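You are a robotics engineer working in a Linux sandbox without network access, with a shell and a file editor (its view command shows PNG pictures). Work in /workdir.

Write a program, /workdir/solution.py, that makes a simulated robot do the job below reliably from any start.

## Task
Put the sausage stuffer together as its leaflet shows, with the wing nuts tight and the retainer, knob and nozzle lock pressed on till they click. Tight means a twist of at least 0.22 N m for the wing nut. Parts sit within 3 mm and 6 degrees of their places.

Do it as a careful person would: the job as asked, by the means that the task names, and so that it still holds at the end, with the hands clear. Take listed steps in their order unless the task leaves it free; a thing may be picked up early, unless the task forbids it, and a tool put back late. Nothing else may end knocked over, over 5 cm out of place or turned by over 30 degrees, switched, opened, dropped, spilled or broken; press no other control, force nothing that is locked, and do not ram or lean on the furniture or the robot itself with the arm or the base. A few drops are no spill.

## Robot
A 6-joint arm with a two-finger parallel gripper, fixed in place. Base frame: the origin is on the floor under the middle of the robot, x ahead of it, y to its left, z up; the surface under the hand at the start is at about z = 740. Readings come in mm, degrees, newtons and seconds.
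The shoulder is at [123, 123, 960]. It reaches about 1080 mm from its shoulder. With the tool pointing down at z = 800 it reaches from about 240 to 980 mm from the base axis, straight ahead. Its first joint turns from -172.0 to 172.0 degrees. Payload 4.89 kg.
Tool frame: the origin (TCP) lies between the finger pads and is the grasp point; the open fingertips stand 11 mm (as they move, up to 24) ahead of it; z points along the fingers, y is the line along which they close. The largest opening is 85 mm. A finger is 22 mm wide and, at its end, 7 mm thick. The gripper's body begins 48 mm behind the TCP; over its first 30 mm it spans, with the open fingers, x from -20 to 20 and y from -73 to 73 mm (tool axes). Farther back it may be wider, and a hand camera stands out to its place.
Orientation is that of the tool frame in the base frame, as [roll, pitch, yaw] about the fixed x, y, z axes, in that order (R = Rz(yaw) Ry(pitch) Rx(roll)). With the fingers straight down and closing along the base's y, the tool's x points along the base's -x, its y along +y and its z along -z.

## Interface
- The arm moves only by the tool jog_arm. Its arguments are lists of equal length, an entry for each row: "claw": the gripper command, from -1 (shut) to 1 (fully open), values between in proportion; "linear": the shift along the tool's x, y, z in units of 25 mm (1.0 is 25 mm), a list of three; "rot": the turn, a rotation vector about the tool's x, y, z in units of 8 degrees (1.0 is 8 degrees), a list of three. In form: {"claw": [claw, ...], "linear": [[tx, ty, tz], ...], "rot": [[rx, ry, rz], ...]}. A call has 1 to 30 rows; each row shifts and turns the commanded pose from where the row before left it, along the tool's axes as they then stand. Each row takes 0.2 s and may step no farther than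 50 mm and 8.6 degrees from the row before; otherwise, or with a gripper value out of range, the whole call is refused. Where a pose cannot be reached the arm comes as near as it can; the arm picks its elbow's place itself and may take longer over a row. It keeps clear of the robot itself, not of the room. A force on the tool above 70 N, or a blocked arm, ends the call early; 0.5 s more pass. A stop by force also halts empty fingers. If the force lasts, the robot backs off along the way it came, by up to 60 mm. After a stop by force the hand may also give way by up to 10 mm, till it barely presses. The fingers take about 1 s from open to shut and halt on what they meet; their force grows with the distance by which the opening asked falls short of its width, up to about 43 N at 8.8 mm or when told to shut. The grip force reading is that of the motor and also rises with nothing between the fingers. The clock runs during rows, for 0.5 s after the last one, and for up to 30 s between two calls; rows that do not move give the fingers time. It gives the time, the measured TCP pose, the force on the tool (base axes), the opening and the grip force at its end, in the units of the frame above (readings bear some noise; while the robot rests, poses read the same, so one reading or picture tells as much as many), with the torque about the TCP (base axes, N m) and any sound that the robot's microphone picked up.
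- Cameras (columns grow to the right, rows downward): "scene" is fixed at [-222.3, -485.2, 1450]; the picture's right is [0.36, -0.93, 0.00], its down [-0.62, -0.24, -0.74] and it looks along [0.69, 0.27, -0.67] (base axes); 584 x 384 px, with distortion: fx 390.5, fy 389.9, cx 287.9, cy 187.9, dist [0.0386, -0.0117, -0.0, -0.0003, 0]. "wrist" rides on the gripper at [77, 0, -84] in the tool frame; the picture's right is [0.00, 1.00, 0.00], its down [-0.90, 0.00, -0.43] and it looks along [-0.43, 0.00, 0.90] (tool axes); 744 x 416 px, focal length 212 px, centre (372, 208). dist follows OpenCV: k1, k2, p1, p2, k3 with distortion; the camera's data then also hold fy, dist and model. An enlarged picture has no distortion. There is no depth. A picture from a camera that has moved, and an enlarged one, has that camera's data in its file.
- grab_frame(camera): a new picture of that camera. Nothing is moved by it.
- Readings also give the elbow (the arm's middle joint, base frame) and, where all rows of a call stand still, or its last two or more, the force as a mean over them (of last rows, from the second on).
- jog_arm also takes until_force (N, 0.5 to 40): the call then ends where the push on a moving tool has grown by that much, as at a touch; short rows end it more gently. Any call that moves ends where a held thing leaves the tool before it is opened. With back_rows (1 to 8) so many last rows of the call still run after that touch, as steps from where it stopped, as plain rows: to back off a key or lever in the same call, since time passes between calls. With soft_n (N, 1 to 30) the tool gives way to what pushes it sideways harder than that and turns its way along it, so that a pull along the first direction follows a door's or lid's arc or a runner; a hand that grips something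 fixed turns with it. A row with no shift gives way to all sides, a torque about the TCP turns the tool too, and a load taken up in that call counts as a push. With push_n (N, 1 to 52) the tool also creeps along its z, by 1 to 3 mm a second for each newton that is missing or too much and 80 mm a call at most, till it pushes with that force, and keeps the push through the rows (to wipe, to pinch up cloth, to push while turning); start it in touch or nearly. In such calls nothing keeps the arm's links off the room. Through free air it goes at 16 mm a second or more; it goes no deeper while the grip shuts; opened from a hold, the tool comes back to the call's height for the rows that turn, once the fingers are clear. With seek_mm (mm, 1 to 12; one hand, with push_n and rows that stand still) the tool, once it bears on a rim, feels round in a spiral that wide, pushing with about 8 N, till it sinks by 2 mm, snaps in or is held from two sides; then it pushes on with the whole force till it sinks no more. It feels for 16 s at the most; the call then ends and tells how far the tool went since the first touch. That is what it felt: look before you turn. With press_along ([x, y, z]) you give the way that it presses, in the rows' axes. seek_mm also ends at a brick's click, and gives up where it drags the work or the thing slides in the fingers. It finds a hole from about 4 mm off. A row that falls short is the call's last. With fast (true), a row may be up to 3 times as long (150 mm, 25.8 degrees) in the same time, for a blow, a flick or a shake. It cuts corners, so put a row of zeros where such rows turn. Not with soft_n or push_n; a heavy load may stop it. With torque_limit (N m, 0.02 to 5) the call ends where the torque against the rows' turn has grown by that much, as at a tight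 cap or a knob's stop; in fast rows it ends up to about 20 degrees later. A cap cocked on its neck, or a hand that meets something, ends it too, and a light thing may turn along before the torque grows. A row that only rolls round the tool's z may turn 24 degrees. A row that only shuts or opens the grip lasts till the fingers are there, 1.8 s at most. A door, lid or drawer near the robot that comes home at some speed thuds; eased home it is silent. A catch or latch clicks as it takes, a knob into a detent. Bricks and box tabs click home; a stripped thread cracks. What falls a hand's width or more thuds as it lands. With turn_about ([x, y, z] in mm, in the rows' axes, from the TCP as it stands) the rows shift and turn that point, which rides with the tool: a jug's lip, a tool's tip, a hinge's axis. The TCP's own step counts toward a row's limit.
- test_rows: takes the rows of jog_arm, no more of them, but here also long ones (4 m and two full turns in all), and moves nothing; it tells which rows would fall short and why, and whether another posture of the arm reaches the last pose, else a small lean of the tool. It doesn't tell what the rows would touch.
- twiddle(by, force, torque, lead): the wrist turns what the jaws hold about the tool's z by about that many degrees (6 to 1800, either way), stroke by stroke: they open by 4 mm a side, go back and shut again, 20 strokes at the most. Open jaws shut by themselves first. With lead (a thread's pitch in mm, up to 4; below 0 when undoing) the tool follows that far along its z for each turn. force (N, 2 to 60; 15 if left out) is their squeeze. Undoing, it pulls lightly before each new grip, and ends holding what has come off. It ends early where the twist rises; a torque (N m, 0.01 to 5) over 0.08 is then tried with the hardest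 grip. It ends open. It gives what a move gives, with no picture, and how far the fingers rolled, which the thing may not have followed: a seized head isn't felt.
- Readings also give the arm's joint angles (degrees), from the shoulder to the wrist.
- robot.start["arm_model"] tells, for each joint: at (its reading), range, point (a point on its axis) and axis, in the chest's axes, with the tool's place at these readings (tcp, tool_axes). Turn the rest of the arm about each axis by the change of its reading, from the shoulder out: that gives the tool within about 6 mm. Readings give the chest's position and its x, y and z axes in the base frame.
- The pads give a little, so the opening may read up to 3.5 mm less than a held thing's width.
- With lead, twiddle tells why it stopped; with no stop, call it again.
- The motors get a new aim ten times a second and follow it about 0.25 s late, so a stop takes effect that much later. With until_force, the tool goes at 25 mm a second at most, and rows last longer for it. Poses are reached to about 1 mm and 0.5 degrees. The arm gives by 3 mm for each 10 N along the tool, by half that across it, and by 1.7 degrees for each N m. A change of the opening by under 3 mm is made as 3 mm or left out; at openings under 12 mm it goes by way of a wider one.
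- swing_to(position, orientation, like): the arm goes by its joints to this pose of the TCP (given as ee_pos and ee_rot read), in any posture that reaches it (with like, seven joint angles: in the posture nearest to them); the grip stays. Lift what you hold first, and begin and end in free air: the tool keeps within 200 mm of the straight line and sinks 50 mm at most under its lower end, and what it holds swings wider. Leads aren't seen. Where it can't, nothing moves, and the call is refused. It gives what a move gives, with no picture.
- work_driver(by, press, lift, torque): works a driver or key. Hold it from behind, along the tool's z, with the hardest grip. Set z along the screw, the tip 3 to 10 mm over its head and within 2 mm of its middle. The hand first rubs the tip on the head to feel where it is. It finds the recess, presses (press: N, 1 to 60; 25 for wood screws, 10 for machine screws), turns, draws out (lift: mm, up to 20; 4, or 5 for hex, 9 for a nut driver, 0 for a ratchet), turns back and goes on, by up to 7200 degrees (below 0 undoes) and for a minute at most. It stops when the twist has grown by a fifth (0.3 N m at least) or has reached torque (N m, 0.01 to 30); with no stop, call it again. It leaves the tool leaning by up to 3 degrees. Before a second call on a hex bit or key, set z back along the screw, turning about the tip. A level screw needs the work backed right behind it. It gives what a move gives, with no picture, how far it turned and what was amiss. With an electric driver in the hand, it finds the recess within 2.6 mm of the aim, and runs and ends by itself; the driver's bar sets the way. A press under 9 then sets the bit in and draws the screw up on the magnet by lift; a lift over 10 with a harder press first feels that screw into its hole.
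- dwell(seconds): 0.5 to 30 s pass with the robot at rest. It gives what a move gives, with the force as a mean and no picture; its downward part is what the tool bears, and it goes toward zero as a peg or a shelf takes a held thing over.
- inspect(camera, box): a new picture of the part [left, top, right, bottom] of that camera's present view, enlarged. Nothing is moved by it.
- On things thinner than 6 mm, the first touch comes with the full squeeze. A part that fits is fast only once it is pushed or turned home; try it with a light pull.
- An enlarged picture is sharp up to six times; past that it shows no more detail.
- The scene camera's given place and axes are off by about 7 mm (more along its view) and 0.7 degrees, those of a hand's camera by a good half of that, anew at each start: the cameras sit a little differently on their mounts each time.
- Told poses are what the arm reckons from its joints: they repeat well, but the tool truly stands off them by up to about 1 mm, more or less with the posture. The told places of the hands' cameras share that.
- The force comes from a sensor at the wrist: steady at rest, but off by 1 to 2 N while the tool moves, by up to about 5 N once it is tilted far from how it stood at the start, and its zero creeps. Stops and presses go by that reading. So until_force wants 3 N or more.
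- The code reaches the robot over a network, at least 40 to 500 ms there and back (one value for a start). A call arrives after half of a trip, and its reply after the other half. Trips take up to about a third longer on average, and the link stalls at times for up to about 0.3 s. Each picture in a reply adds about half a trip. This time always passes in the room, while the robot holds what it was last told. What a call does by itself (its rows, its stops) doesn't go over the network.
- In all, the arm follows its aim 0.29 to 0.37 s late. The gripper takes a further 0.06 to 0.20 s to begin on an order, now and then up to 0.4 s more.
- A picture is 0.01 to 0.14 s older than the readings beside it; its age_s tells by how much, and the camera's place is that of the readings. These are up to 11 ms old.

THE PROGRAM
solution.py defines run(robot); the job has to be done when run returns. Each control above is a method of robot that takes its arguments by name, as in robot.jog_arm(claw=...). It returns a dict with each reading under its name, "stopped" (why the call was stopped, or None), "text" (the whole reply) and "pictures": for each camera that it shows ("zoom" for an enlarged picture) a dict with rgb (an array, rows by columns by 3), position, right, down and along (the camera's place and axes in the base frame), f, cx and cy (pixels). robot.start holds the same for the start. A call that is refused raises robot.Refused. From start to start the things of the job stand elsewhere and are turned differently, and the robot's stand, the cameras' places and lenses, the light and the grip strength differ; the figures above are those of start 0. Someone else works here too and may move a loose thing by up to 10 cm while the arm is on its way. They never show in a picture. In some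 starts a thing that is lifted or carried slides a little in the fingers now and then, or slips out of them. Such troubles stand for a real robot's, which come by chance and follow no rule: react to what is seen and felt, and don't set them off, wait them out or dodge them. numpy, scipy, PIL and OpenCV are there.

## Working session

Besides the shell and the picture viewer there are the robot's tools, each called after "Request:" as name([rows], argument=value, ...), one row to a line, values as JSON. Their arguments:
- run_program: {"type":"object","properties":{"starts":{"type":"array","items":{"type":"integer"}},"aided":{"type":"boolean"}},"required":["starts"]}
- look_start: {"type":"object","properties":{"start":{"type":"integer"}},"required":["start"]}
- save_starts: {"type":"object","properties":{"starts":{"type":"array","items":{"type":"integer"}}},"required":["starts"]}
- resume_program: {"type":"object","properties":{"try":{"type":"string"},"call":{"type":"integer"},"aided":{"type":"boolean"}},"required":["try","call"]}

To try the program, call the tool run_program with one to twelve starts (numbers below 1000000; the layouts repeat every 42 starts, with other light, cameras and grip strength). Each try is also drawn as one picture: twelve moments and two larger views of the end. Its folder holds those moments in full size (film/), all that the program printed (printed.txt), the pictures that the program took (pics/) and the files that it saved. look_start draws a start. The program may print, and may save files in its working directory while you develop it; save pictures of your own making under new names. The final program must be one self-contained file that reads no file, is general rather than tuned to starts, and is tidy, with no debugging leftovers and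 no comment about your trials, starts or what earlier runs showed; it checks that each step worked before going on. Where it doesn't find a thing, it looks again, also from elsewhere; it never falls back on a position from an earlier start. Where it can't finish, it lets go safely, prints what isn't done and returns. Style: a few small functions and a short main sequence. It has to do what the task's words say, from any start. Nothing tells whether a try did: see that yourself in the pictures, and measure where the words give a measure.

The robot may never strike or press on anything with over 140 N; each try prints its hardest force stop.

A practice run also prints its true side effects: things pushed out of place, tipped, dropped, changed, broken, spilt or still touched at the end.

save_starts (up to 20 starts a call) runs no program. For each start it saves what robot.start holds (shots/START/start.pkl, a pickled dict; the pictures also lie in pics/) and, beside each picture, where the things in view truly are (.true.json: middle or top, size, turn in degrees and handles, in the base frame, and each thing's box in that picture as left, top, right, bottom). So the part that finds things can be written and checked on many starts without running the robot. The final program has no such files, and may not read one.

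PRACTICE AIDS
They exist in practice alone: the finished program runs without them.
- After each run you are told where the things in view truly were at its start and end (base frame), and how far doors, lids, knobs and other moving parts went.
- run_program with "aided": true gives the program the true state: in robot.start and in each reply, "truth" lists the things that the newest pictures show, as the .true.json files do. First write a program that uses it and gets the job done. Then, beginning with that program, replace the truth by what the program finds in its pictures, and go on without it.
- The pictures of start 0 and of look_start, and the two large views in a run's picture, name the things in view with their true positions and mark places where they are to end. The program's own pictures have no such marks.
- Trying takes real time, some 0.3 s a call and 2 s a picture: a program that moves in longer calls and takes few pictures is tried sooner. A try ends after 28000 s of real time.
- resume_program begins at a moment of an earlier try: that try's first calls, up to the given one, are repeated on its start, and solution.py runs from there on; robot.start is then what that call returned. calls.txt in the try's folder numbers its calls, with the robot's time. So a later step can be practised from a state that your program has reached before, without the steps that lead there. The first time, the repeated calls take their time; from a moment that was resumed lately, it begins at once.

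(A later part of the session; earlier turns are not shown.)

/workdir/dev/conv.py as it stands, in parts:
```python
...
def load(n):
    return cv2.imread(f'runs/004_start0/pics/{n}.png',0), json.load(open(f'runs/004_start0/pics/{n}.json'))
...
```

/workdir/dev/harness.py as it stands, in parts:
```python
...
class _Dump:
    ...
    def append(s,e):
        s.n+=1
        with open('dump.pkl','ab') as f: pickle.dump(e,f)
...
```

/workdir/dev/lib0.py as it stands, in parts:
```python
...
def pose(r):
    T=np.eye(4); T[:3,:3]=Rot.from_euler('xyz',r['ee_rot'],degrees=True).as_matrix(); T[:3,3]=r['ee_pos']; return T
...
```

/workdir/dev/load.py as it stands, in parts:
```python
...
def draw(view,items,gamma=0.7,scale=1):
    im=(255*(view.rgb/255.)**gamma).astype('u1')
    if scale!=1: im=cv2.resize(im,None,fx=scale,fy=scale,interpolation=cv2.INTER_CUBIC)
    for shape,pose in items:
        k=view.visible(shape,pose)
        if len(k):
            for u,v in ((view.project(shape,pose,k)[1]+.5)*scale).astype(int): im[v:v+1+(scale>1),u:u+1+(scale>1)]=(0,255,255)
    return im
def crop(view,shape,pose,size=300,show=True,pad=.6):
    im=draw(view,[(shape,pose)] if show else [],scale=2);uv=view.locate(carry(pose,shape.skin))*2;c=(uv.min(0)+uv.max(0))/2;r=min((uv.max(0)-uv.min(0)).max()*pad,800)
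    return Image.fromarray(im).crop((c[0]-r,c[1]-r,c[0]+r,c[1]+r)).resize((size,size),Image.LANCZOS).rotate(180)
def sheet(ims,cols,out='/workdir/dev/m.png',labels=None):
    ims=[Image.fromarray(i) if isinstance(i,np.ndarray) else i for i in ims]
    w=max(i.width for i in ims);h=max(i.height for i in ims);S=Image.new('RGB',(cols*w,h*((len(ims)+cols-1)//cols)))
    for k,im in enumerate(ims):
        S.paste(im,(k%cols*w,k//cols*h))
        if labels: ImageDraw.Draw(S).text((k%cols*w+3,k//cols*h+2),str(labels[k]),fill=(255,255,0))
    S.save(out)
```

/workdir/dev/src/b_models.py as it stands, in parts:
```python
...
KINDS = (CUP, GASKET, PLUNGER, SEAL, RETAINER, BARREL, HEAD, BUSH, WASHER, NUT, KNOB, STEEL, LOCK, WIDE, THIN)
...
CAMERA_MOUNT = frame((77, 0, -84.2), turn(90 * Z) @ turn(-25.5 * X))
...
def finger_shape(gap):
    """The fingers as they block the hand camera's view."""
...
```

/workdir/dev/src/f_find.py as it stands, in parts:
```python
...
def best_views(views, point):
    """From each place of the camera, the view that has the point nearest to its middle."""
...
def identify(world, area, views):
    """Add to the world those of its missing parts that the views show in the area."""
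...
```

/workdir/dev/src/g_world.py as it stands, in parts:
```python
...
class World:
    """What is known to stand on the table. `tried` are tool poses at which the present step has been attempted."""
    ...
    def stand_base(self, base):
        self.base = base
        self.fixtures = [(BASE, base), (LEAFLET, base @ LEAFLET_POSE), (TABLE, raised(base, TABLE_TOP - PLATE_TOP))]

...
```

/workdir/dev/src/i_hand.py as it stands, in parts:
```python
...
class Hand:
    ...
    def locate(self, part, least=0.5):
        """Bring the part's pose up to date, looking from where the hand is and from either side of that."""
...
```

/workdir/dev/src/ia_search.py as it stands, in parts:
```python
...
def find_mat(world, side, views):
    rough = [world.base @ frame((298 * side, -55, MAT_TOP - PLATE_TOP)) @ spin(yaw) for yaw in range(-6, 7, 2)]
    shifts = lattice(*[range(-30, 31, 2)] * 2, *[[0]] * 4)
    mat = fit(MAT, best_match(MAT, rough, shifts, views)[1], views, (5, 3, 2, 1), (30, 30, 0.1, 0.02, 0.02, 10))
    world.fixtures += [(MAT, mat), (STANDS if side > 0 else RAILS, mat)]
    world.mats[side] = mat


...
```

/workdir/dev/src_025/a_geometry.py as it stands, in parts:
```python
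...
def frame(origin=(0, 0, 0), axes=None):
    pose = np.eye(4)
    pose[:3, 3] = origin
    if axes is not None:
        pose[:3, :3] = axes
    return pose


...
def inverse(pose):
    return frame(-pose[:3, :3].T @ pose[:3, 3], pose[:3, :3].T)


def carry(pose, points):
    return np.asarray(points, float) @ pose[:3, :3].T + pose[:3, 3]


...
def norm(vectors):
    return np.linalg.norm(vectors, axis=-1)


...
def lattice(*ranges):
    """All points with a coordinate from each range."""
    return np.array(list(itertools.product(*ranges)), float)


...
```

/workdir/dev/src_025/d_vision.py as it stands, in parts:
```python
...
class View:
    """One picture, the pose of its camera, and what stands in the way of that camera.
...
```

```bash
cd /workdir/dev; cat src/ia_search.py src/j_job.py src/k_main.py; cat harness.py x_steps.py build.py
```

```text
# ---------------------------------------------------------------- getting to know the table

SURVEYS = [(325, -65), (-325, -65), (0, -110)], [(400, -20), (-400, -20), (230, -120), (-230, -120)]


def spot_base(hand):
    """Rough pose of the base, from either camera and from several places."""
    arm = hand.arm
    arm.follow([raised(arm.pose, max(0, 1100 - arm.pose[2, 3]))], pause=3)
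    for toward in (-20, 20, -60, 60):
        for camera in ("wrist", "scene"):
            base = red_plate(View(arm.robot.grab_frame(camera=camera)["pictures"][camera]))
            if base is not None:
                return base
        hand.pilot.travel(frame(turn(toward * Z) @ (480, 0, 1130), tool_axes(toward)))
    raise Trouble("the stuffer's base is nowhere to be seen")


def measure_base(hand, base):
    """Look at the base from all round, which also shows how the camera sits on the hand."""
    eye, world, views = hand.eye, hand.world, []
    for yaw, pitch, distance, tilt in ((0, 12, 350, -3), (80, 45, 400, 30), (80, 5, 340, 0), (0, 60, 330, 35),
                                       (0, 10, 280, -20), (-80, 5, 340, 0), (-80, 45, 400, 30)):
        world.stand_base(base)
        middle = carry(base, (0, -25, 70))
        if hand.pilot.travel(hand.pilot.within_reach(viewpoint(middle, heading(base[:3, 1]) + yaw, pitch, distance, tilt))):
            views.append(eye.shoot(middle, 135))
            seen = red_plate(views[0]) if len(views) == 1 else None
            if seen is not None:
                base = fit(BASE, seen, views, (10, 6, 3, 2), (20, 20, 2, 0.02, 0.02, 10))
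    world.stand_base(eye.calibrate(base, views))
    LOG("base", world.base[:3, 3], np.round([agreement(BASE, world.base, [view]) for view in views], 2))  #dev
    return len(views) > 3 and agreement(BASE, world.base, views) > 0.65


def overlook(hand, x, y):
    """Pictures of the table round a place in the base's frame, from four sides."""
    base, views = hand.world.base, []
    hand.pilot.climb(hand.arm.aim)
    hand.arm.open_to(85)
    for aside, back in ((-130, -150), (-130, 90), (130, 90), (130, -150)):
        axes = tool_axes(heading(base[:3, 1]), heading([350, -back]) - 10)
        pose = frame(carry(base, (x + aside * np.copysign(1, x), y + back, 350)) - axes @ CAMERA_MOUNT[:3, 3], axes)
        if hand.pilot.travel(hand.pilot.above(hand.pilot.within_reach(pose))):
            views += [hand.eye.shoot(target, 90) for target in carry(base, lattice((x - 95, x + 95), (y - 115, y, y + 115), [10]))]
    return views


def find_mat(world, side, views):
    rough = [world.base @ frame((298 * side, -55, MAT_TOP - PLATE_TOP)) @ spin(yaw) for yaw in range(-6, 7, 2)]
    shifts = lattice(*[range(-30, 31, 2)] * 2, *[[0]] * 4)
    mat = fit(MAT, best_match(MAT, rough, shifts, views)[1], views, (5, 3, 2, 1), (30, 30, 0.1, 0.02, 0.02, 10))
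    world.fixtures += [(MAT, mat), (STANDS if side > 0 else RAILS, mat)]
    world.mats[side] = mat


def survey(hand, x, y):
    """Bring what is known of the loose parts round a place in the base's frame up to date."""
    world, views = hand.world, overlook(hand, x, y)
    if abs(x) > 300 and np.sign(x) not in world.mats:
        find_mat(world, np.sign(x), views)
    for part in world.loose():
        near = best_views(views, part.centre)
        if len(near) > 2 and refined(part.kind, part.pose, near, 0).score < 0.45:
            world.parts.remove(part)
    identify(world, carry(world.base, lattice(np.arange(x - 230, x + 231, 4), np.arange(-248, y + 171, 4), [-3])), views)


def search(hand, near):
    """Survey the table, beginning near a point, until no part is missing."""
    near = carry(inverse(hand.world.base), near)[:2]
    for x, y in [place for places in SURVEYS for place in sorted(places, key=lambda place: norm(place - near))]:
        if hand.world.missing():
            survey(hand, x, y)


# ---------------------------------------------------------------- making parts fast

def press(hand, part, seat):
    """Press on the part's top with the fingertips until it snaps home."""
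    arm, gap = hand.arm, 20
    top = carry(part.pose, part.shape.centre * [1, 1, 2])
    tools = np.array([frame(top + 4 * Z, tool_axes(toward, tilt)) @ frame((-10 * np.sign(tilt), 0, -fingertip(gap)))
                      for toward in range(0, 360, 15) for tilt in range(-54, 55, 6)])
    index = easiest(hand.pilot, part, tools, gap, hand.world.headway(seat, part.shape.dots, part) + 20)[1]
    if index is None:
        raise Trouble(f"there is no way to press the {part.kind.name}")
    hand.world.tried.append(tools[index])
    hand.hover(tools[index])
    hand.reach(tools[index], gap)
    LOG("  press tilt", round(angle_between(tools[index][:3, 2], -Z)), "cam", round(heading(hand.world.base[:3, :3].T @ tools[index][:3, 0])))  #dev
    for _ in range(25):
        reading = arm.follow([raised(arm.aim, -2)], pause=2)
        LOG("  press", (arm.pose[:3, 3] - tools[index][:3, 3] + 4 * Z).round(1), reading["wrist_force"], arm.gap, reading.get("heard"))  #dev
        if "snap" in str(reading.get("heard")):
            return
        if reading["wrist_force"][2] > 36:
            break
    raise Trouble(f"the {part.kind.name} does not click")


def tighten(arm):
    """Turn on in small steps. Returns whether the twist has grown well past what counts as tight."""
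    return any(arm.roll(3)["torque"][2] > 0.38 for _ in range(20))


def screw(hand, nut, seat):
    """Run the nut down its stud by half turns, and tighten it."""
    arm, above = hand.arm, (fingertip(WINGS.width) + 14.5) * Z
    nut.pose = frame([*seat[:2, 3], nut.pose[2, 3]], nut.pose[:3, :3])
    tool = min((frame(nut.pose[:3, 3] + above, tool_axes(heading(side * nut.pose[:3, 0]))) for side in SIDES),
               key=lambda tool: abs(arm.chain.joints(tool)[5]))
    hand.hover(tool)
    hand.reach(tool, 48)
    for _ in range(22):
        arm.open_to(12, -5)
        if abs(arm.gap - WINGS.width) > 3:
            raise Trouble("the fingers did not get hold of the wing nut")
        tight = arm.roll(max(10, 90 - arm.joints[5]), 15, push_n=3, torque_limit=0.15)["stopped"] and tighten(arm)
        LOG("  stroke", carry(inverse(hand.world.base), arm.pose[:3, 3]), arm.joints[5], arm.gap, arm.reading["wrist_force"], arm.reading["torque"], arm.reading.get("heard"), tight)  #dev
        nut.pose = frame([*seat[:2, 3], max(seat[2, 3], nut.pose[2, 3] - PITCH / 2)], turn(heading(arm.pose[:3, 0]) * Z))
        if tight:
            return
        arm.open_to(48)
        if arm.joints[5] > 0:
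            arm.roll(-180)
        arm.settle(nut.pose[:3, 3] + above)
    raise Trouble("the wing nut does not get tight")


# ---------------------------------------------------------------- the job

class Step:
    """Put a part of this kind at `place` in the base's frame, in line with the part of kind `on` if given.

    The part stands `proud` of its place until `finish` makes it fast, and may be let go `drop` higher still.
    """

    def __init__(self, kind, place, on=None, drop=0, proud=0, finish=None, axes=None):
        self.kind, self.place, self.on, self.drop, self.proud, self.finish = kind, frame(place, axes), on, drop, proud, finish


STEPS = [
    Step(CUP, (0, 0, 0)),
    Step(GASKET, (0, 0, 31.5), CUP, drop=15.5),
    Step(PLUNGER, (0, 0, 37), CUP),
    Step(SEAL, (0, 0, 45), PLUNGER, drop=1.5),
    Step(RETAINER, (0, 0, 51), PLUNGER, proud=1, finish=press),
    Step(BARREL, (0, 0, 37), CUP),
    Step(HEAD, (0, 0, 157)),
    Step(BUSH, (0, 0, 159), HEAD),
    *[Step(WASHER, (side * POST_X, 0, 169), drop=6) for side in SIDES],
    *[Step(NUT, (side * POST_X, 0, 172), proud=7.5, finish=screw) for side in SIDES],
    Step(KNOB, (0, 0, 201), BUSH, proud=1, finish=press),
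    Step(STEEL, (0, -50.5, 16), CUP, axes=turn(90 * X)),
    Step(LOCK, (0, -42, 32), CUP, proud=1, finish=press),
    Step(WIDE, (-PEG_X, PEG_Y, 0)),
    Step(THIN, (PEG_X, PEG_Y, 0))]


class Job:
    def __init__(self, robot):
        self.hand, self.troubles = Hand(robot), (Trouble, robot.Refused)
        self.arm, self.world, self.pilot = self.hand.arm, self.hand.world, self.hand.pilot

    def prepare(self):
        """Find the base and the parts."""
        if not any(measure_base(self.hand, spot_base(self.hand)) for _ in range(3)):
            raise Trouble("the stuffer's base cannot be made out")
        search(self.hand, self.arm.pose[:3, 3])

    def anchor(self, step):
        return next((part for part in self.world.fitted if part.kind is step.on), None)

    def seat(self, step):
        """Where the step's part is to end."""
        anchor, base = self.anchor(step), self.world.base
        return (levelled(anchor.pose, base[2, 3]) if anchor else base) @ step.place

    def sits(self, part, step, proud):
        """Whether the part is in the step's place, or no more than `proud` above it."""
        seat, axes = self.seat(step), [0, 2] if part.kind in (CUP, HEAD, LOCK) else [2]
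        offset = part.centre - carry(seat, part.shape.centre)
        angle = min(max(angle_between(pose[:3, k], seat[:3, k]) for k in axes) for pose in part.kind.variants(part.pose))
        return norm(offset - np.clip(offset[2], 0, proud) * Z) < 3 and angle < 6

    def goals(self, step):
        """The poses at which the step's part may be let go."""
        goal = raised(self.seat(step), step.proud + step.drop)
        return [goal @ spin(angle) for angle in range(0, 360, 15)] if step.kind is NUT else step.kind.variants(goal)

    def free_places(self, part):
        """Places on the mats that are far from other things and near the part, the best first."""
        places = np.vstack([carry(mat, lattice(range(-100, 101, 25), range(-60, 116, 25), [0])) for mat in self.world.mats.values()])
        room = np.min([norm((places - other.centre)[:, :2]) - other.shape.reach
                       for other in self.world.parts if other is not part], axis=0)
        return places[np.argsort(0.1 * norm(places - part.centre) - np.minimum(room, 80))]

    def detours(self, part):
        """Sets of poses at which the part could be set down to be taken anew, the most helpful first."""
        on_side = [turn(90 * axis) for axis in (X, -X, Y, -Y)] if part.pose[2, 2] < -0.3 else []
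        for ways in filter(None, ([np.eye(3)], on_side, [part.kind.variants(part.pose)[0][:3, :3]])):
            rests = [frame(axes=turn(yaw * Z) @ way) @ frame(-part.shape.centre) for way in ways for yaw in range(0, 360, 15)]
            rests = [raised(rest, -carry(rest, part.shape.skin)[:, 2].min()) for rest in rests]
            for place in self.free_places(part)[[0, 6]]:
                yield [frame(place) @ rest for rest in rests
                       if abs(rest[2, 2]) > 0.95 or angle_between(rest[:2, 2], -place[:2]) < 35]

    def plan(self, part, step):
        """A plan that brings the part to its place or else to where it is easier to take, and whether it is the former."""
        self.world.rest(part)
        direct = plan_grip(self.pilot, part, self.goals(step), *((3, [WINGS]) if step.kind is NUT else ()))
        plans = [direct]
        for goals in self.detours(part):
            if any(plan and plan.cost < 12 + 2 * len(self.world.tried) for plan in plans):
                break
            plans.append(plan_grip(self.pilot, part, goals))
        if not any(plans):
            raise Trouble(f"there is no way to grip the {part.kind.name}")
        best = min(filter(None, plans), key=lambda plan: plan.cost)
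        return best, best is direct

    def review(self, part):
        """Look at a part on the base from the front."""
        self.hand.visit(viewpoint(part.centre, heading(self.world.base[:3, 1]), 30, 150))
        self.hand.locate(part)

    def move(self, part, step):
        """Take the part to its place, or to where it is easier to take, and see where it has come to rest."""
        hand = self.hand
        hand.visit(raised(self.plan(part, step)[0].pick, 40))
        hand.locate(part, np.clip(part.score - 0.1, 0.5, 0.62))
        plan, direct = self.plan(part, step)
        LOG("  plan", direct, round(plan.cost, 1), "w", plan.width, "tilt", round(angle_between(plan.pick[:3, 2], -Z)), "origin in tool", (inverse(plan.pick) @ plan.start)[:3, 3])  #dev
        self.world.tried += [plan.pick, plan.goal @ inverse(plan.start) @ plan.pick]
        hand.take(part, plan)
        hand.bring(plan.goal)
        try:
            hand.lower(plan.goal, 2 if direct else 8)
        except Lost as lost:
            print(f"Looking where it fell: {lost}.")
        hand.release()
        part.pose = raised(plan.goal, -step.drop * direct)
        hand.locate(part)

    def attempt(self, step):
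        """Work on the step with the next part of its kind. Returns whether the step is done."""
        if not self.world.loose(step.kind):
            search(self.hand, self.arm.pose[:3, 3])
        if not self.world.loose(step.kind):
            raise Trouble(f"the {step.kind.name} is nowhere to be seen")
        part = max(self.world.loose(step.kind), key=lambda part: self.sits(part, step, step.proud))
        if self.sits(part, step, step.proud):
            self.review(part)
        else:
            self.move(part, step)
        if step.finish and self.sits(part, step, step.proud):
            step.finish(self.hand, part, self.seat(step))
            self.hand.release()
            self.hand.locate(part)
        LOG("  result", self.sits(part, step, 0), (inverse(self.seat(step)) @ part.pose)[:3, 3], round(angle_between(self.seat(step)[:3, 2], part.pose[:3, 2]), 1))  #dev
        if self.sits(part, step, 0):
            self.world.fitted.append(part)
        return part in self.world.fitted

    def recover(self, step, trouble):
        """Free the hand, and look again for what is lost, or at the part that the step builds on."""
        self.hand.put_back()
        if not isinstance(trouble, Lost):
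            if self.anchor(step):
                self.review(self.anchor(step))
        elif trouble.part in self.world.loose():
            self.world.parts.remove(trouble.part)
            search(self.hand, trouble.part.centre)

    def install(self, step):
        """Fit the step's part, trying again after any trouble."""
        self.world.tried, trouble = [], None
        for _ in range(12):
            try:
                if trouble:
                    self.recover(step, trouble)
                trouble = None
                if self.attempt(step):
                    return
            except self.troubles as fresh:
                print(f"Trying again: {fresh}.")
                trouble = fresh
        raise Trouble(f"the {step.kind.name} could not be fitted")

    def withdraw(self):
        """Let go, and take the hand well clear."""
        try:
            self.hand.put_back()
        except self.troubles:
            self.hand.release()
        self.arm.follow([self.pilot.within_reach(raised(self.arm.aim, max(0, 1080 - self.arm.aim[2, 3])))], stride=20)


def run(robot):
    job, done = Job(robot), 0
    try:
        job.prepare()
        for step in STEPS:
            job.install(step)
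            done += 1
        print("The sausage stuffer is put together.")
    except job.troubles as trouble:
        print(f"Stopped: {trouble}. Not fitted: {', '.join(step.kind.name for step in STEPS[done:])}.")
    job.withdraw()
import pickle, time, traceback
np.set_printoptions(suppress=True,linewidth=200,precision=2)
KIND={k.name:k for k in KINDS}
def cached(robot):
    if RESUME: return RESUME
    return CACHE.get(str(np.round(robot.start['pictures']['scene']['position']).astype(int).tolist()))
def from_cache(robot, world, eye):
    C=cached(robot);eye.mount=np.array(C['mount']);base=np.array(C['base'])
    world.stand_base(base);world.mats={1:np.array(C['mats'][0]),-1:np.array(C['mats'][1])};world.fixtures+=[(MAT,world.mats[1]),(MAT,world.mats[-1]),(STANDS,world.mats[1]),(RAILS,world.mats[-1])]
    world.parts=[Part(KIND[n],np.array(P)) for n,P in C['parts']]
    return base
class _Dump:
    n=0
    def append(s,e):
        s.n+=1
        with open('dump.pkl','ab') as f: pickle.dump(e,f)
DUMP=_Dump()
def LOG(*a): print(*a,flush=True)
def pack(v): return dict(jpg=cv2.imencode('.jpg',v.rgb,[cv2.IMWRITE_JPEG_QUALITY,97,cv2.IMWRITE_JPEG_SAMPLING_FACTOR,cv2.IMWRITE_JPEG_SAMPLING_FACTOR_444])[1],f=v.f,centre=v.centre,pose=v.pose,tool=v.tool,shrink=v.shrink)
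def delta(a,b,tool,shape):
    R=tool[:3,:3]; return np.r_[R.T@(carry(b,shape.centre)-carry(a,shape.centre)), R.T@np.degrees(np.cross(a[:3,2],b[:3,2]))].round(1)
def SEEN(tag,hand,part,seen,views):
    LOG(f'  #{DUMP.n} {tag} {part.kind.name} {seen.score:.2f} moved',(seen.centre-part.centre).round(1),'tilt',round(angle_between(seen.pose[:3,2],Z),1),'at',carry(inverse(hand.world.fixtures[0][1]),seen.pose[:3,3]).round(1),TRUE(hand,seen))
    DUMP.append((tag,part.kind.name,seen.pose,hand.arm.gap,[pack(v) for v in views]))
def WATCH(hand,part,view,seen,scores):
    T=hand.arm.pose
    LOG(f'  #{DUMP.n} watch',scores.round(2),delta(T@hand.sight,T@seen,T,part.shape),'gap',hand.arm.gap,hand.arm.reading['finger_force'],TRUE(hand,part))
    DUMP.append(('watch',part.kind.name,T@seen,hand.arm.gap,[pack(view)]))
_last={}
def SPY(eye,reply):
    eye.last=reply
    for u in reply.get('truth',[]):
        n=u['name'];c=np.array(u['centre']);old=_last.setdefault(n,[])
        if all(norm(c-o)>4 for o in old):
            if len(old)>=(KIND[n].count if n in KIND else 1) and n!=CURRENT[0]: LOG('  !! MOVED',n,old[-1],c,'tilt',u['tilt'],'t',eye.arm.reading['time'],'hand',eye.arm.pose[:3,3].round())
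            old.append(c)
CURRENT=[None]
def dump(): pass

def save_state(job,k):
    r=lambda P:np.round(P,6).tolist();w=job.world
    pickle.dump(dict(step=k,time=job.arm.reading['time'],claw=job.arm.claw,base=r(w.base),mount=r(job.hand.eye.mount),mats=[r(w.mats[1]),r(w.mats[-1])],load=(w.parts.index(job.arm.load),r(job.arm.hold)) if job.arm.load else None,parts=[(p.kind.name,r(p.pose)) for p in w.parts],fitted=[w.parts.index(p) for p in w.fitted]),open(f'state{k}.pkl','wb'))
def resumed(robot):
    job=Job(robot);from_cache(robot,job.world,job.hand.eye);C=cached(robot)
    job.world.fitted=[job.world.parts[i] for i in C.get('fitted',[])];job.arm.claw=C.get('claw',1.)
    if C.get('load'): job.arm.load=job.world.parts[C['load'][0]];job.arm.hold=np.array(C['load'][1])
    global JOB;JOB=job
    return job,C.get('step',0)
def TRUE(hand,part):
    T=[u for u in hand.eye.last.get('truth',[]) if u['name']==part.kind.name]
    if not T: return 'unseen'
    u=min(T,key=lambda u:norm(np.array(u['centre'])-part.centre))
    return f"TRUE-est {(np.array(u['centre'])-part.centre).round(1)} tilt {u['tilt']}/{angle_between(part.pose[:3,2],Z):.0f}"
def run(robot):
    cv2.setNumThreads(1)
    global JOB
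    first=0
    try:
        if RESUME: job,first=resumed(robot)
        else:
            JOB=job=Job(robot);job.prepare()
            LOG('missing',[k.name for k in job.world.missing()])
        for k in range(first,17):
            CURRENT[0]=STEPS[k].kind.name
            save_state(job,k);LOG('==',k,STEPS[k].kind.name,job.arm.reading['time'],'cpu',round(time.process_time()));job.install(STEPS[k])
        save_state(job,17);LOG('ALL DONE',job.arm.reading['time'],'cpu',round(time.process_time()))
        job.withdraw()
    except Exception: traceback.print_exc()
    LOG('\n'*3+' '*3000)
import sys,glob
src=''.join(open(p).read() for p in sorted(glob.glob('/workdir/dev/src/*.py'))).rstrip('\n')+'\n'
if len(sys.argv)>1:
    R=None
    if len(sys.argv)>3:
        import pickle
        d=glob.glob(f'/workdir/runs/{sys.argv[2]}*')[0];R=pickle.load(open(f'{d}/state{sys.argv[3]}.pkl','rb'))
        L=[l.split() for l in open(d+'/calls.txt') if l[0].isdigit()]
        print('resume',d,'call',[l[0] for l in L if abs(float(l[1])-R['time'])<.06])
    src+='\n\nRESUME='+repr(R)+'\nCACHE='+open('/workdir/dev/cache.txt').read()+'\n'+open('/workdir/dev/harness.py').read()+'\n'+open(sys.argv[1]).read()
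else:
    src=''.join(l for l in src.splitlines(True) if not l.rstrip().endswith('#dev'))
open('/workdir/solution.py','w').write(src)
compile(src,'solution.py','exec')
```

```bash
cd /workdir/runs; for s in 1 2 3 4 8 9 10 11 13 15 17 19; do echo "== $s: $(ls 026_start$s | tr '\n' ' ') pics $(ls 026_start$s/pics | wc -l)"; done; cat 026_start2/printed.txt; tail -5 026_start2/calls.txt; echo; grep -v '^\s*$' 026_start1/printed.txt | head -40; free -m; nproc; cat /sys/fs/cgroup/memory.max /sys/fs/cgroup/memory.events 2>/dev/null; dmesg 2>/dev/null | tail
```

```text
== 1: calls.txt dump.pkl film film.png pics printed.txt solution.py state0.pkl state1.pkl state2.pkl state3.pkl state4.pkl state5.pkl state6.pkl state7.pkl state8.pkl state9.pkl  pics 4986
== 2: pics printed.txt solution.py  pics 70
== 3: pics printed.txt solution.py  pics 70
== 4: pics printed.txt solution.py  pics 70
== 8: calls.txt dump.pkl film film.png pics printed.txt solution.py state0.pkl state1.pkl state2.pkl  pics 4514
== 9: pics printed.txt solution.py  pics 70
== 10: pics printed.txt solution.py  pics 70
== 11: calls.txt dump.pkl film film.png pics printed.txt solution.py state0.pkl state1.pkl state2.pkl state3.pkl state4.pkl state5.pkl state6.pkl state7.pkl state8.pkl state9.pkl  pics 668
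== 13: pics printed.txt solution.py  pics 70
== 15: pics printed.txt solution.py  pics 70
== 17: calls.txt dump.pkl film film.png pics printed.txt solution.py state0.pkl state1.pkl state2.pkl state3.pkl state4.pkl state5.pkl state6.pkl state7.pkl state8.pkl state9.pkl  pics 4618
== 19: pics printed.txt solution.py  pics 70
base [ 487.37 -346.46  755.33] [0.87 0.85 0.84 0.86 0.83 0.85 0.81]

base [ 593.51 -380.56  754.92] [0.88 0.84 0.87 0.9  0.86 0.88 0.85]
  found 0 cross head 0.91 [-335.  -60.    1.] 1
  found 0 plunger 0.85 [-394.   21.   85.] 0
  found 0 retainer disc 0.83 [-173. -206.    0.] 1
  found 0 barrel 0.82 [-270.   64.   55.] 0
  found 0 outlet cup 0.79 [-215.  -54.   19.] 0
  found 0 piston seal 0.78 [-290. -165.    6.] 0
  found 0 gasket 0.75 [-375. -165.    6.] 1
  found 0 thin nozzle 0.86 [243. -34.  27.] 0
  found 0 washer 0.85 [ 200. -175.    4.] 1
  found 0 palm knob 0.81 [175.   9.  13.] 0
  found 2 washer 0.52 [ -13. -103.   13.] 78
  found 0 nozzle lock 0.93 [434. -62.  -3.] 24
  found 0 guide bush 0.87 [ 322. -204.    6.] 0
  found 0 wide nozzle 0.84 [418.  76.  38.] 0
  found 1 steel nozzle 0.8 [ 334. -133.    6.] 95
  found 2 wing nut 0.63 [301.   1.   3.] 92
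  found 2 wing nut 0.57 [186.  83.   3.] 90
missing []
== 0 outlet cup 160.3 cpu 177
  #0 confirm plunger 0.80 moved [ 0.7  0.2 -1. ] tilt 0.2 at [-394.4   21.1   -5.5] TRUE-est [-0.3 -0.7  0.6] tilt 0/0
  #1 confirm barrel 0.83 moved [0.  0.3 0.2] tilt 0.0 at [-270.2   64.    -4.5] TRUE-est [-0.6 -0.5 -0.4] tilt 0/0
  #2 confirm outlet cup 0.79 moved [-0.1  0.1 -0.4] tilt 0.5 at [-215.2  -40.1   -6. ] TRUE-est [ 0. -1.  1.] tilt 0/1
  #3 locate outlet cup 0.76 moved [-0.1  0.1  0.8] tilt 0.0 at [-215.   -39.9   -4.8] TRUE-est [ 0.1 -0.9 -0.2] tilt 0/0
  plan True 1.3 w 58.6 tilt 0 origin in tool [-0.    0.   27.12]
  #4 confirm outlet cup 0.67 moved [-0.1 -0.4 -0.5] tilt 0.5 at [-214.8  -39.9   -6.3] TRUE-est [ 0.1 -0.5  1.2] tilt 0/1
  at pick -5.5 [-0.1  -0.12  0.12] [-0.5, -0.2, 0.1] 58.4 39.9
  #5 watch [0.66 0.63] [-0.3  0.2  0.4 -0.   0.7  0. ] gap 58.4 40.2 TRUE-est [ 0.2 -0.9  0.7] tilt 0/0
     slid 0.3 [-0.4  0.   0.5] 0.7
  #6 watch [0.72 0.68] [-0.1 -0.1  0.1  0.3 -0.  -0. ] gap 58.4 40.7 TRUE-est [ 0.5 -1.   1. ] tilt 0/0
     slid 0.0 [ 0.   0.  -0.1] -0.0
  #7 watch [0.75 0.69] [-0.1 -0.2  0.1  0.1  0.  -0. ] gap 58.4 40.4 TRUE-est [ 0.4 -0.3  1.2] tilt 0/0
     slid 0.0 [ 0.1  0.  -0.1] 0.0
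  lower 0.1 at [ 0.1 -0.1  0.1] off [-0.13 -0.05] [-0.7, -0.2, -2.7] True 58.4 None
  #8 locate outlet cup 0.80 moved [ 0.1 -0.1  0. ] tilt 0.0 at [-0.1  0.2  0. ] TRUE-est [-0.5 -0.5  0. ] tilt 0/0
  result True [-0.13  0.18  0.04] 0.1
== 1 gasket 305.7 cpu 183
  #9 confirm plunger 0.84 moved [ 0.5  0.  -0.5] tilt 0.0 at [-394.4   21.3   -5. ] TRUE-est [-0.2 -0.5  0. ] tilt 0/0
  #10 locate gasket 0.78 moved [ 0.3 -0.4 -0.3] tilt 0.0 at [-374.7 -164.4    2.2] TRUE-est [0.2 0.2 0.2] tilt 0/0
  plan True 7.0 w 52 tilt 0 origin in tool [ 0.  -0.  21.7]
               total        used        free      shared  buff/cache   available
Mem:            3984         393        3584          13         258        3591
Swap:              0           0           0
2tail: cannot open '026_start2/calls.txt' for reading: No such file or directory
```

```bash
cd /workdir/runs; ls 026_start1/pics | head -100 | tr '\n' ' '; head -120 026_start1/calls.txt | cut -c1-150; cat /workdir/dev/sv.py | head -60
```

```text
000_scene.json 000_scene.png 000_wrist.json 000_wrist.png 001_wrist.json 001_wrist.png 003_wrist.json 003_wrist.png 007_zoom.json 007_zoom.png 011_zoom.json 011_zoom.png 014_zoom.json 014_zoom.png 018_zoom.json 018_zoom.png 022_zoom.json 022_zoom.png 025_zoom.json 025_zoom.png 029_zoom.json 029_zoom.png 037_zoom.json 037_zoom.png 038_zoom.json 038_zoom.png 039_zoom.json 039_zoom.png 040_zoom.json 040_zoom.png 041_zoom.json 041_zoom.png 042_zoom.json 042_zoom.png 046_zoom.json 046_zoom.png 047_zoom.json 047_zoom.png 048_zoom.json 048_zoom.png 049_zoom.json 049_zoom.png 050_zoom.json 050_zoom.png 051_zoom.json 051_zoom.png 055_zoom.json 055_zoom.png 056_zoom.json 056_zoom.png 057_zoom.json 057_zoom.png 058_zoom.json 058_zoom.png 059_zoom.json 059_zoom.png 060_zoom.json 060_zoom.png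 064_zoom.json 064_zoom.png 065_zoom.json 065_zoom.png 066_zoom.json 066_zoom.png 067_zoom.json 067_zoom.png 068_zoom.json 068_zoom.png 069_zoom.json 069_zoom.png 076_zoom.json 076_zoom.png 078_zoom.json 078_zoom.png 079_zoom.json 079_zoom.png 080_zoom.json 080_zoom.png 081_zoom.json 081_zoom.png 082_zoom.json 082_zoom.png 086_zoom.json 086_zoom.png 087_zoom.json 087_zoom.png 088_zoom.json 088_zoom.png 089_zoom.json 089_zoom.png 090_zoom.json 090_zoom.png 091_zoom.json 091_zoom.png 095_zoom.json 095_zoom.png 096_zoom.json 096_zoom.png 097_zoom.json 097_zoom.png 1 0.1 s grab_frame
2 2.0 s jog_arm
3 2.2 s grab_frame
4 2.5 s test_rows
5 7.1 s jog_arm
6 7.2 s inspect
7 7.6 s test_rows
8 12.8 s jog_arm
9 13.0 s inspect
10 13.3 s test_rows
11 16.5 s jog_arm
12 16.7 s inspect
13 17.0 s test_rows
14 21.2 s jog_arm
15 21.3 s inspect
16 21.6 s test_rows
17 26.2 s jog_arm
18 26.4 s inspect
19 26.7 s test_rows
20 30.9 s jog_arm
21 31.1 s inspect
22 31.4 s test_rows
23 34.6 s jog_arm
24 34.8 s inspect
25 36.7 s test_rows
26 38.8 s jog_arm
27 39.8 s jog_arm
28 40.0 s test_rows
29 44.6 s jog_arm
30 44.8 s inspect
31 45.1 s inspect
32 45.5 s inspect
33 45.9 s inspect
34 46.2 s inspect
35 46.5 s inspect
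36 46.8 s test_rows
37 51.2 s jog_arm
38 51.4 s inspect
39 51.7 s inspect
40 52.0 s inspect
41 52.3 s inspect
42 52.5 s inspect
43 52.9 s inspect
44 53.2 s test_rows
45 56.4 s jog_arm
46 56.5 s inspect
47 56.8 s inspect
48 57.2 s inspect
49 57.4 s inspect
50 57.7 s inspect
51 58.1 s inspect
52 58.5 s test_rows
53 62.1 s jog_arm
54 62.3 s inspect
55 62.6 s inspect
56 62.9 s inspect
57 63.4 s inspect
58 63.7 s inspect
59 64.0 s inspect
60 64.3 s test_rows
61 66.6 s jog_arm
62 67.8 s jog_arm
63 68.8 s test_rows
64 72.8 s jog_arm
65 73.1 s inspect
66 73.7 s inspect
67 74.3 s inspect
68 75.0 s inspect
69 75.5 s inspect
70 76.1 s inspect
71 76.7 s test_rows
72 80.9 s jog_arm
73 81.5 s inspect
74 82.0 s inspect
75 82.6 s inspect
76 83.3 s inspect
77 83.9 s inspect
78 84.4 s inspect
79 85.1 s test_rows
80 88.7 s jog_arm
81 89.2 s inspect
82 89.8 s inspect
83 90.4 s inspect
84 91.0 s inspect
85 91.6 s inspect
86 92.2 s inspect
87 92.9 s test_rows
88 96.9 s jog_arm
89 97.4 s inspect
90 98.0 s inspect
91 98.6 s inspect
92 99.2 s inspect
93 99.8 s inspect
94 100.5 s inspect
95 130.7 s test_rows
96 133.2 s jog_arm
97 134.4 s jog_arm
98 134.8 s test_rows
99 137.4 s jog_arm
100 137.7 s inspect
101 138.3 s inspect
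102 138.8 s inspect
103 139.3 s inspect
104 139.8 s inspect
105 140.4 s inspect
106 140.9 s test_rows
107 145.3 s jog_arm
108 145.8 s inspect
109 146.3 s inspect
110 146.8 s inspect
111 147.3 s inspect
112 147.9 s inspect
113 148.4 s inspect
114 148.9 s test_rows
115 152.5 s jog_arm
116 152.8 s inspect
117 153.3 s inspect
118 153.9 s inspect
119 154.4 s inspect
120 154.9 s inspect
exec(open('/workdir/dev/load.py').read())
def loadsv(i,run='007'):
    d=pickle.load(open(f'/workdir/runs/{run}_start{i}/log.pkl','rb'))
    V=[(tag,View(pic,tool,d['mount'],[(finger_shape(gap),tool)])) for tag,pic,tool,gap in d['log']]
    return d['base'],V,d
def ortho(v,base,x0,x1,y0,y1,z,s=1.5,grid=50):
    xs,ys=np.meshgrid(np.arange(x0,x1,1/s),np.arange(y1,y0,-1/s))
    P=carry(base,np.stack([xs,ys,0*xs],-1));P[...,2]=z
    uv=v.locate(P).astype('f4')
    im=cv2.remap(v.rgb,uv,None,cv2.INTER_CUBIC)
    im=Image.fromarray((255*(im/255.)**.7).astype('u1'));d=ImageDraw.Draw(im)
    for a in range(-600,601,grid):
        for b in range(-600,601,grid):
            x,y=(a-x0)*s,(y1-b)*s
            d.line([x-2,y,x+2,y],fill=(0,255,255));d.line([x,y-2,x,y+2],fill=(0,255,255))
        d.text(((a-x0)*s,0),str(a),fill=(255,255,0));d.text((0,(y1-a)*s),str(a),fill=(255,255,0))
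    return im
if __name__=='__main__':
    base,V,d=loadsv(int(sys.argv[1]))
    S=[v for t,v in V if t=='survey']
    sheet([Image.fromarray(draw(v,[])).rotate(180) for v in S],2)
```

```bash
cd /workdir/dev; cat load.py; cat ../runs/026_start1/pics/037_zoom.json | cut -c1-700; ls ../runs/026_start1/pics | grep png | head -110 | tail -90 | tr '\n' ' '; ls ../runs | tr '\n' ' '; ls ../shots/0 ../shots/0/pics; cat ed.py
```

```text
import glob,pickle,sys,json,time
from PIL import Image,ImageDraw
for _p in sorted(glob.glob('/workdir/dev/src/*.py')): exec(compile(open(_p).read(),_p,'exec'))
np.set_printoptions(suppress=True,linewidth=200,precision=2)
def draw(view,items,gamma=0.7,scale=1):
    im=(255*(view.rgb/255.)**gamma).astype('u1')
    if scale!=1: im=cv2.resize(im,None,fx=scale,fy=scale,interpolation=cv2.INTER_CUBIC)
    for shape,pose in items:
        k=view.visible(shape,pose)
        if len(k):
            for u,v in ((view.project(shape,pose,k)[1]+.5)*scale).astype(int): im[v:v+1+(scale>1),u:u+1+(scale>1)]=(0,255,255)
    return im
def crop(view,shape,pose,size=300,show=True,pad=.6):
    im=draw(view,[(shape,pose)] if show else [],scale=2);uv=view.locate(carry(pose,shape.skin))*2;c=(uv.min(0)+uv.max(0))/2;r=min((uv.max(0)-uv.min(0)).max()*pad,800)
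    return Image.fromarray(im).crop((c[0]-r,c[1]-r,c[0]+r,c[1]+r)).resize((size,size),Image.LANCZOS).rotate(180)
def sheet(ims,cols,out='/workdir/dev/m.png',labels=None):
    ims=[Image.fromarray(i) if isinstance(i,np.ndarray) else i for i in ims]
    w=max(i.width for i in ims);h=max(i.height for i in ims);S=Image.new('RGB',(cols*w,h*((len(ims)+cols-1)//cols)))
    for k,im in enumerate(ims):
        S.paste(im,(k%cols*w,k//cols*h))
        if labels: ImageDraw.Draw(S).text((k%cols*w+3,k//cols*h+2),str(labels[k]),fill=(255,255,0))
    S.save(out)
{"position": [578.5, -90.3, 1104.5], "right": [0.7044, 0.7098, -0.0038], "down": [0.5562, -0.5486, 0.6242], "along": [0.4409, -0.4419, -0.7813], "f": 462.0, "cx": 2.2, "cy": 454.0, "age_s": 0.034}
049_zoom.png 050_zoom.png 051_zoom.png 055_zoom.png 056_zoom.png 057_zoom.png 058_zoom.png 059_zoom.png 060_zoom.png 064_zoom.png 065_zoom.png 066_zoom.png 067_zoom.png 068_zoom.png 069_zoom.png 076_zoom.png 078_zoom.png 079_zoom.png 080_zoom.png 081_zoom.png 082_zoom.png 086_zoom.png 087_zoom.png 088_zoom.png 089_zoom.png 090_zoom.png 091_zoom.png 095_zoom.png 096_zoom.png 097_zoom.png 098_zoom.png 099_zoom.png 1000_zoom.png 1003_zoom.png 100_zoom.png 1011_zoom.png 1014_zoom.png 1018_zoom.png 1024_zoom.png 1025_zoom.png 1026_zoom.png 1027_zoom.png 1028_zoom.png 1029_zoom.png 1032_zoom.png 1033_zoom.png 1034_zoom.png 1035_zoom.png 1036_zoom.png 1037_zoom.png 1040_zoom.png 1041_zoom.png 1042_zoom.png 1043_zoom.png 1044_zoom.png 1045_zoom.png 1048_zoom.png 1049_zoom.png 104_zoom.png 1050_zoom.png 1051_zoom.png 1052_zoom.png 1053_zoom.png 1059_zoom.png 105_zoom.png 1060_zoom.png 1061_zoom.png 1062_zoom.png 1063_zoom.png 1064_zoom.png 1067_zoom.png 1068_zoom.png 1069_zoom.png 106_zoom.png 1070_zoom.png 1071_zoom.png 1072_zoom.png 1075_zoom.png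 1076_zoom.png 1077_zoom.png 1078_zoom.png 1079_zoom.png 107_zoom.png 1080_zoom.png 1083_zoom.png 1085_zoom.png 1086_zoom.png 1087_zoom.png 1088_zoom.png 1089_zoom.png 002_start1 003_start0 004_start0 005_start0 006_start1 007_start0 007_start10 007_start11 007_start13 007_start17 007_start2 007_start3 007_start4 007_start5 007_start7 007_start8 007_start9 008_start0 008_start1 008_start2 008_start3 008_start4 008_start5 008_start6 008_start7 008_start8 008_start9 009_start0 010_start0 011_start0 012_start0 013_start0 014_start0 015_start0 016_start0 017_start0 018_start0 019_start0 020_start0 021_start0 022_start0 023_start0 024_start0 025_start1 025_start2 025_start3 025_start4 025_start5 025_start6 025_start7 025_start8 025_start9 026_start1 026_start10 026_start11 026_start13 026_start15 026_start17 026_start19 026_start2 026_start3 026_start4 026_start8 026_start9 ../shots/0:
pics
start.pkl

../shots/0/pics:
000_scene.json
000_scene.png
000_scene.true.json
000_wrist.json
000_wrist.png
000_wrist.true.json
def sub(p,a,b):
    p='/workdir/dev/src/'+p;s=open(p).read();assert s.count(a)==1,(p,s.count(a),a);open(p,'w').write(s.replace(a,b))
def between(p,a,b,new):
    p='/workdir/dev/src/'+p;s=open(p).read();i=s.index(a);j=s.index(b,i) if b else len(s);open(p,'w').write(s[:i]+new+s[j:])
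```

```bash
cd /workdir/dev; cat > rs.py <<'EOF'
# replay of surveys from saved pictures
exec(open('/workdir/dev/load.py').read())
import os,resource
KIND={k.name:k for k in KINDS}
def LOG(*a): print(*a,flush=True)
def pics(run):
    L=sorted(glob.glob(f'/workdir/runs/{run}/pics/*_zoom.json'),key=lambda p:int(os.path.basename(p).split('_')[0]))
    return [(p[:-5]+'.png',json.load(open(p))) for p in L]
def mkview(png,j,mount,blockers=None,distance=400):
    pic=dict(j,rgb=np.array(Image.open(png).convert('RGB')))
    axes=Rotation.from_matrix(np.array([j['right'],j['down'],j['along']]).T).as_matrix()
    tool=frame(j['position'],axes)@inverse(CAMERA_MOUNT)
    return View(pic,tool,mount,[(finger_shape(85),tool)]+(blockers or []),distance)
def groups(run):
    G=[]
    for png,j in pics(run):
        if not G or norm(np.subtract(G[-1][0][1]['position'],j['position']))>1.5: G.append([])
        G[-1].append((png,j))
    return G
def surveys(run):
    S=[];cur=[]
    for g in groups(run):
        if len(g)==6:
            cur.append(g)
            if len(cur)==4: S.append(sum(cur,[]));cur=[]
    return S
def rss(): return resource.getrusage(resource.RUSAGE_SELF).ru_maxrss//1024
EOF
cat > t26.py <<'EOF'
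exec(open('/workdir/dev/rs.py').read())
print('rss',rss())
run=sys.argv[1];C=pickle.load(open(f'/workdir/runs/{run}/state0.pkl','rb'));mount=np.array(C['mount']);base=np.array(C['base'])
w=World();w.stand_base(base)
S=surveys(run);print(len(S))
for s,(x,y) in zip(S,[(-325,-65),(0,-110),(325,-65)]):
    V=[mkview(p,j,mount) for p,j in s]
    print('station',carry(inverse(base),np.mean([v.pose[:3,3] for v in V],0)),[v.shrink for v in V][:6],rss())
    t=time.time()
    if abs(x)>300: find_mat(w,np.sign(x),V)
    print('mat',time.time()-t,rss())
    identify(w,carry(w.base, lattice(np.arange(x - 230, x + 231, 4), np.arange(-248, y + 171, 4), [-3])),V)
    print('t',time.time()-t,rss())
EOF
OMP_NUM_THREADS=1 timeout 550 python3 t26.py 026_start1
```

```text
rss 96
99
station [-301.24 -125.79  348.53] [1.0, 1.0, 0.8175315090269104, 1.0, 0.9046362608367886, 0.726832222895215] 212
mat 1.9454634189605713 358
  found 0 cross head 0.87 [-335.  -61.    0.] 1
  found 0 plunger 0.81 [-394.   20.   84.] 0
  found 0 barrel 0.8 [-270.   63.   55.] 0
  found 0 outlet cup 0.77 [-215.  -55.   19.] 0
  found 0 retainer disc 0.75 [-173. -207.   -0.] 1
  found 0 piston seal 0.74 [-290. -166.    5.] 0
  found 0 gasket 0.72 [-375. -166.    5.] 1
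t 41.09954524040222 455
station [   2.36 -142.72  348.52] [1.0, 0.9025949605114705, 0.7263922518159805, 1.0, 1.0, 0.8175315090269104] 495
mat 4.5299530029296875e-06 495
  found 0 thin nozzle 0.85 [243. -35.  28.] 0
  found 0 washer 0.84 [ 201. -176.    3.] 1
  found 0 palm knob 0.79 [175.   8.  13.] 0
  found 2 washer 0.56 [  -3. -104.   13.] 78
t 136.35961174964905 495
station [ 324.32 -104.58  348.49] [1.0, 0.904181841014693, 0.7267588573735742, 1.0, 1.0, 0.8175315090269104] 495
mat 1.6254444122314453 495
  found 0 nozzle lock 0.93 [434. -63.  -4.] 24
  found 0 guide bush 0.86 [ 322. -205.    5.] 0
  found 0 wide nozzle 0.84 [418.  75.  37.] 0
  found 1 steel nozzle 0.81 [ 334. -134.    6.] 95
  found 1 wing nut 0.66 [301.   1.   2.] 90
  found 2 wing nut 0.53 [185.  83.   2.] 91
t 23.21282434463501 495
```

```bash
cd /workdir/runs; for s in 8 11 17; do echo "== $s"; grep -E 'found|missing|Trying|^==' 026_start$s/printed.txt | head -50; done
```

```text
== 8
  found 0 cross head 0.94 [-342.  -69.    1.] 0
  found 0 plunger 0.86 [-410.    2.   84.] 0
  found 0 piston seal 0.8 [-292. -171.    6.] 0
  found 0 barrel 0.8 [-322.   66.   56.] 0
  found 0 retainer disc 0.79 [-154. -200.   -2.] 23
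  found 0 outlet cup 0.78 [-223.  -57.   19.] 0
  found 0 gasket 0.76 [-377. -176.    5.] 1
  found 0 palm knob 0.91 [225. -75.  14.] 0
  found 0 washer 0.89 [ 200. -175.    4.] 0
  found 1 wing nut 0.79 [146. -88.  -7.] 90
  found 0 nozzle lock 0.92 [385. -63.   3.] 0
  found 0 thin nozzle 0.86 [248.  84.  28.] 0
  found 0 wide nozzle 0.84 [ 382. -197.   37.] 0
  found 0 guide bush 0.83 [290.  -1.   6.] 1
  found 1 steel nozzle 0.84 [407.  69.   6.] 96
  found 2 wing nut 0.61 [318. -53.   2.] 91
missing ['washer']
== 0 outlet cup 290.4 cpu 202
== 1 gasket 432.2 cpu 208
== 2 plunger 504.9 cpu 212
Trying again: the plunger slipped out of the fingers.
  found 2 washer 0.55 [  -4. -104.   10.] 75
Trying again: the plunger is nowhere to be seen.
Trying again: the plunger is nowhere to be seen.
Trying again: the plunger is nowhere to be seen.
Trying again: the plunger is nowhere to be seen.
Trying again: the plunger is nowhere to be seen.
  found 2 washer 0.63 [  -3. -102.   13.] 77
Trying again: the plunger is nowhere to be seen.
Trying again: the plunger is nowhere to be seen.
  found 2 washer 0.6 [  -4. -103.   12.] 77
Trying again: the plunger is nowhere to be seen.
  found 2 washer 0.55 [  -1. -107.   -5.] 75
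Trying again: the plunger is nowhere to be seen.
Trying again: the plunger is nowhere to be seen.
Trying again: the plunger is nowhere to be seen.
== 11
  found 0 cross head 0.91 [-419.   24.    1.] 1
  found 0 retainer disc 0.79 [-304.  -29.    1.] 2
  found 0 piston seal 0.78 [-290. -165.    6.] 0
  found 0 plunger 0.77 [-215.   58.   84.] 0
  found 0 outlet cup 0.77 [-215.  -54.   19.] 0
  found 0 barrel 0.76 [-306.   66.   55.] 0
  found 0 gasket 0.76 [-375. -165.    5.] 1
  found 0 thin nozzle 0.82 [ 217. -109.   28.] 0
  found 0 washer 0.81 [ 200. -175.    4.] 1
  found 1 palm knob 0.8 [139. -20.   4.] 67
  found 1 wing nut 0.71 [146.  70.  -7.] 89
  found 0 wide nozzle 0.88 [ 344. -140.   37.] 0
  found 0 guide bush 0.82 [263.  59.   5.] 0
  found 0 nozzle lock 0.82 [411. -90.   3.] 1
  found 1 steel nozzle 0.77 [ 405. -209.    2.] 90
  found 2 wing nut 0.56 [324. -45.   3.] 93
missing ['washer']
== 0 outlet cup 396.9 cpu 186
== 1 gasket 530.7 cpu 192
== 2 plunger 616.4 cpu 196
== 3 piston seal 702.8 cpu 200
== 4 retainer disc 810.1 cpu 205
== 5 barrel 985.2 cpu 217
Trying again: the barrel is not where it should be.
  found 0 barrel 0.79 [-306.   66.   55.] 0
  found 2 washer 0.51 [ -22. -107.   -6.] 77
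== 6 cross head 1226.7 cpu 234
== 7 guide bush 1316.3 cpu 236
== 8 washer 1412.4 cpu 239
== 9 washer 1492.7 cpu 242
Trying again: there is no way to grip the washer.
Trying again: there is no way to grip the washer.
Trying again: there is no way to grip the washer.
Trying again: there is no way to grip the washer.
Trying again: there is no way to grip the washer.
Trying again: there is no way to grip the washer.
Trying again: there is no way to grip the washer.
Trying again: there is no way to grip the washer.
Trying again: there is no way to grip the washer.
Trying again: there is no way to grip the washer.
Trying again: there is no way to grip the washer.
Trying again: there is no way to grip the washer.
== 17
  found 0 cross head 0.86 [-349.  -70.    1.] 1
  found 0 piston seal 0.82 [-300. -173.    6.] 1
  found 0 plunger 0.81 [-254.   34.   85.] 0
  found 0 outlet cup 0.78 [-230.  -60.   20.] 0
  found 0 gasket 0.77 [-385. -176.    5.] 2
  found 0 retainer disc 0.76 [-176. -214.    1.] 1
  found 0 barrel 0.73 [-354.   47.   55.] 0
  found 0 washer 0.74 [ 200. -175.    5.] 2
  found 1 thin nozzle 0.64 [ 179. -108.   27.] 0
  found 1 palm knob 0.63 [129. -73.   7.] 90
  found 1 steel nozzle 0.65 [428. -99.  -0.] 104
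  found 1 wide nozzle 0.64 [ 330. -181.   38.] 0
  found 2 guide bush 0.61 [292.   1.   6.] 0
  found 2 nozzle lock 0.58 [368.  43.   1.] 180
  found 2 wing nut 0.57 [327. -84.   4.] 91
  found 2 wing nut 0.55 [252. -97.   3.] 90
missing ['washer']
== 0 outlet cup 418.7 cpu 225
== 1 gasket 561.9 cpu 231
== 2 plunger 653.6 cpu 235
== 3 piston seal 748.6 cpu 239
== 4 retainer disc 870.4 cpu 244
== 5 barrel 1046.5 cpu 258
== 6 cross head 1194.4 cpu 266
Trying again: the cross head does not go in.
== 7 guide bush 1532.5 cpu 272
== 8 washer 1632.8 cpu 275
== 9 washer 1728.0 cpu 278
  found 1 palm knob 0.71 [130. -77.   7.] 90
  found 2 wing nut 0.61 [326. -82.   2.] 88
Trying again: the washer is nowhere to be seen.
Trying again: the washer is nowhere to be seen.
Trying again: the washer is nowhere to be seen.
Trying again: the washer is nowhere to be seen.
Trying again: the washer is nowhere to be seen.
Trying again: the washer is nowhere to be seen.
Trying again: the washer is nowhere to be seen.
  found 2 wing nut 0.62 [250. -95.   2.] 87
Trying again: the washer is nowhere to be seen.
Trying again: the washer is nowhere to be seen.
  found 0 nozzle lock 0.76 [369.  43.   2.] 2
Trying again: the washer is nowhere to be seen.
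Trying again: the washer is nowhere to be seen.
Trying again: the washer is nowhere to be seen.
```

```bash
cd /workdir/dev; cat > t27.py <<'EOF'
exec(open('/workdir/dev/rs.py').read())
run=sys.argv[1];k=int(sys.argv[2]);C=pickle.load(open(f'/workdir/runs/{run}/state0.pkl','rb'));mount=np.array(C['mount']);base=np.array(C['base'])
S=surveys(run);V=[mkview(p,j,mount) for p,j in S[k]]
P=carry(base,eval(sys.argv[3]));r=float(sys.argv[4]) if len(sys.argv)>4 else 70
ims=[]
for v in best_views(V,P):
    c=v.locate(P);R=r*v.f/norm(v.pose[:3,3]-P)
    ims.append(Image.fromarray(draw(v,[])).crop((c[0]-R,c[1]-R,c[0]+R,c[1]+R)).resize((450,450),Image.LANCZOS).rotate(180))
sheet(ims,2)
EOF
python3 t27.py 026_start17 0 "(240,-175,4)"; python3 - <<'EOF'
import json
for s in (1,8,11,17):
    T=json.load(open(f'/workdir/shots/{s}/pics/000_scene.true.json'))
    T=T if isinstance(T,list) else T.get('things',T)
    print(s,[(u['name'],u.get('centre') or u.get('middle')) for u in T if 'wash' in u['name'] or 'nut' in u['name']])
EOF
```

```text
1 [('washer', [328.0, -399.0, 759.0]), ('washer', [279.0, -448.0, 759.0]), ('wing nut', [521.0, -572.0, 758.0]), ('wing nut', [381.0, -595.0, 758.0])]
8 [('washer', [328.0, -470.0, 759.0]), ('washer', [279.0, -519.0, 759.0]), ('wing nut', [428.0, -493.0, 748.0]), ('wing nut', [331.0, -640.0, 758.0])]
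11 [('washer', [363.0, -293.0, 759.0]), ('washer', [314.0, -342.0, 759.0]), ('wing nut', [575.0, -429.0, 748.0]), ('wing nut', [368.0, -473.0, 758.0])]
17 [('washer', [399.0, -257.0, 759.0]), ('washer', [349.0, -307.0, 759.0]), ('wing nut', [416.0, -349.0, 758.0]), ('wing nut', [372.0, -411.0, 758.0])]Traceback (most recent call last):
  File "/workdir/dev/t27.py", line 9, in <module>
    sheet(ims,2)
    ~~~~~^^^^^^^
  File "<string>", line 18, in sheet
ValueError: max() iterable argument is empty
```

```bash
cd /workdir/dev; python3 t27.py 026_start17 2 "(240,-175,4)"; cp m.png m2.png;  python3 t27.py 026_start8 2 "(240,-175,4)"
```

```text
(no output)
```

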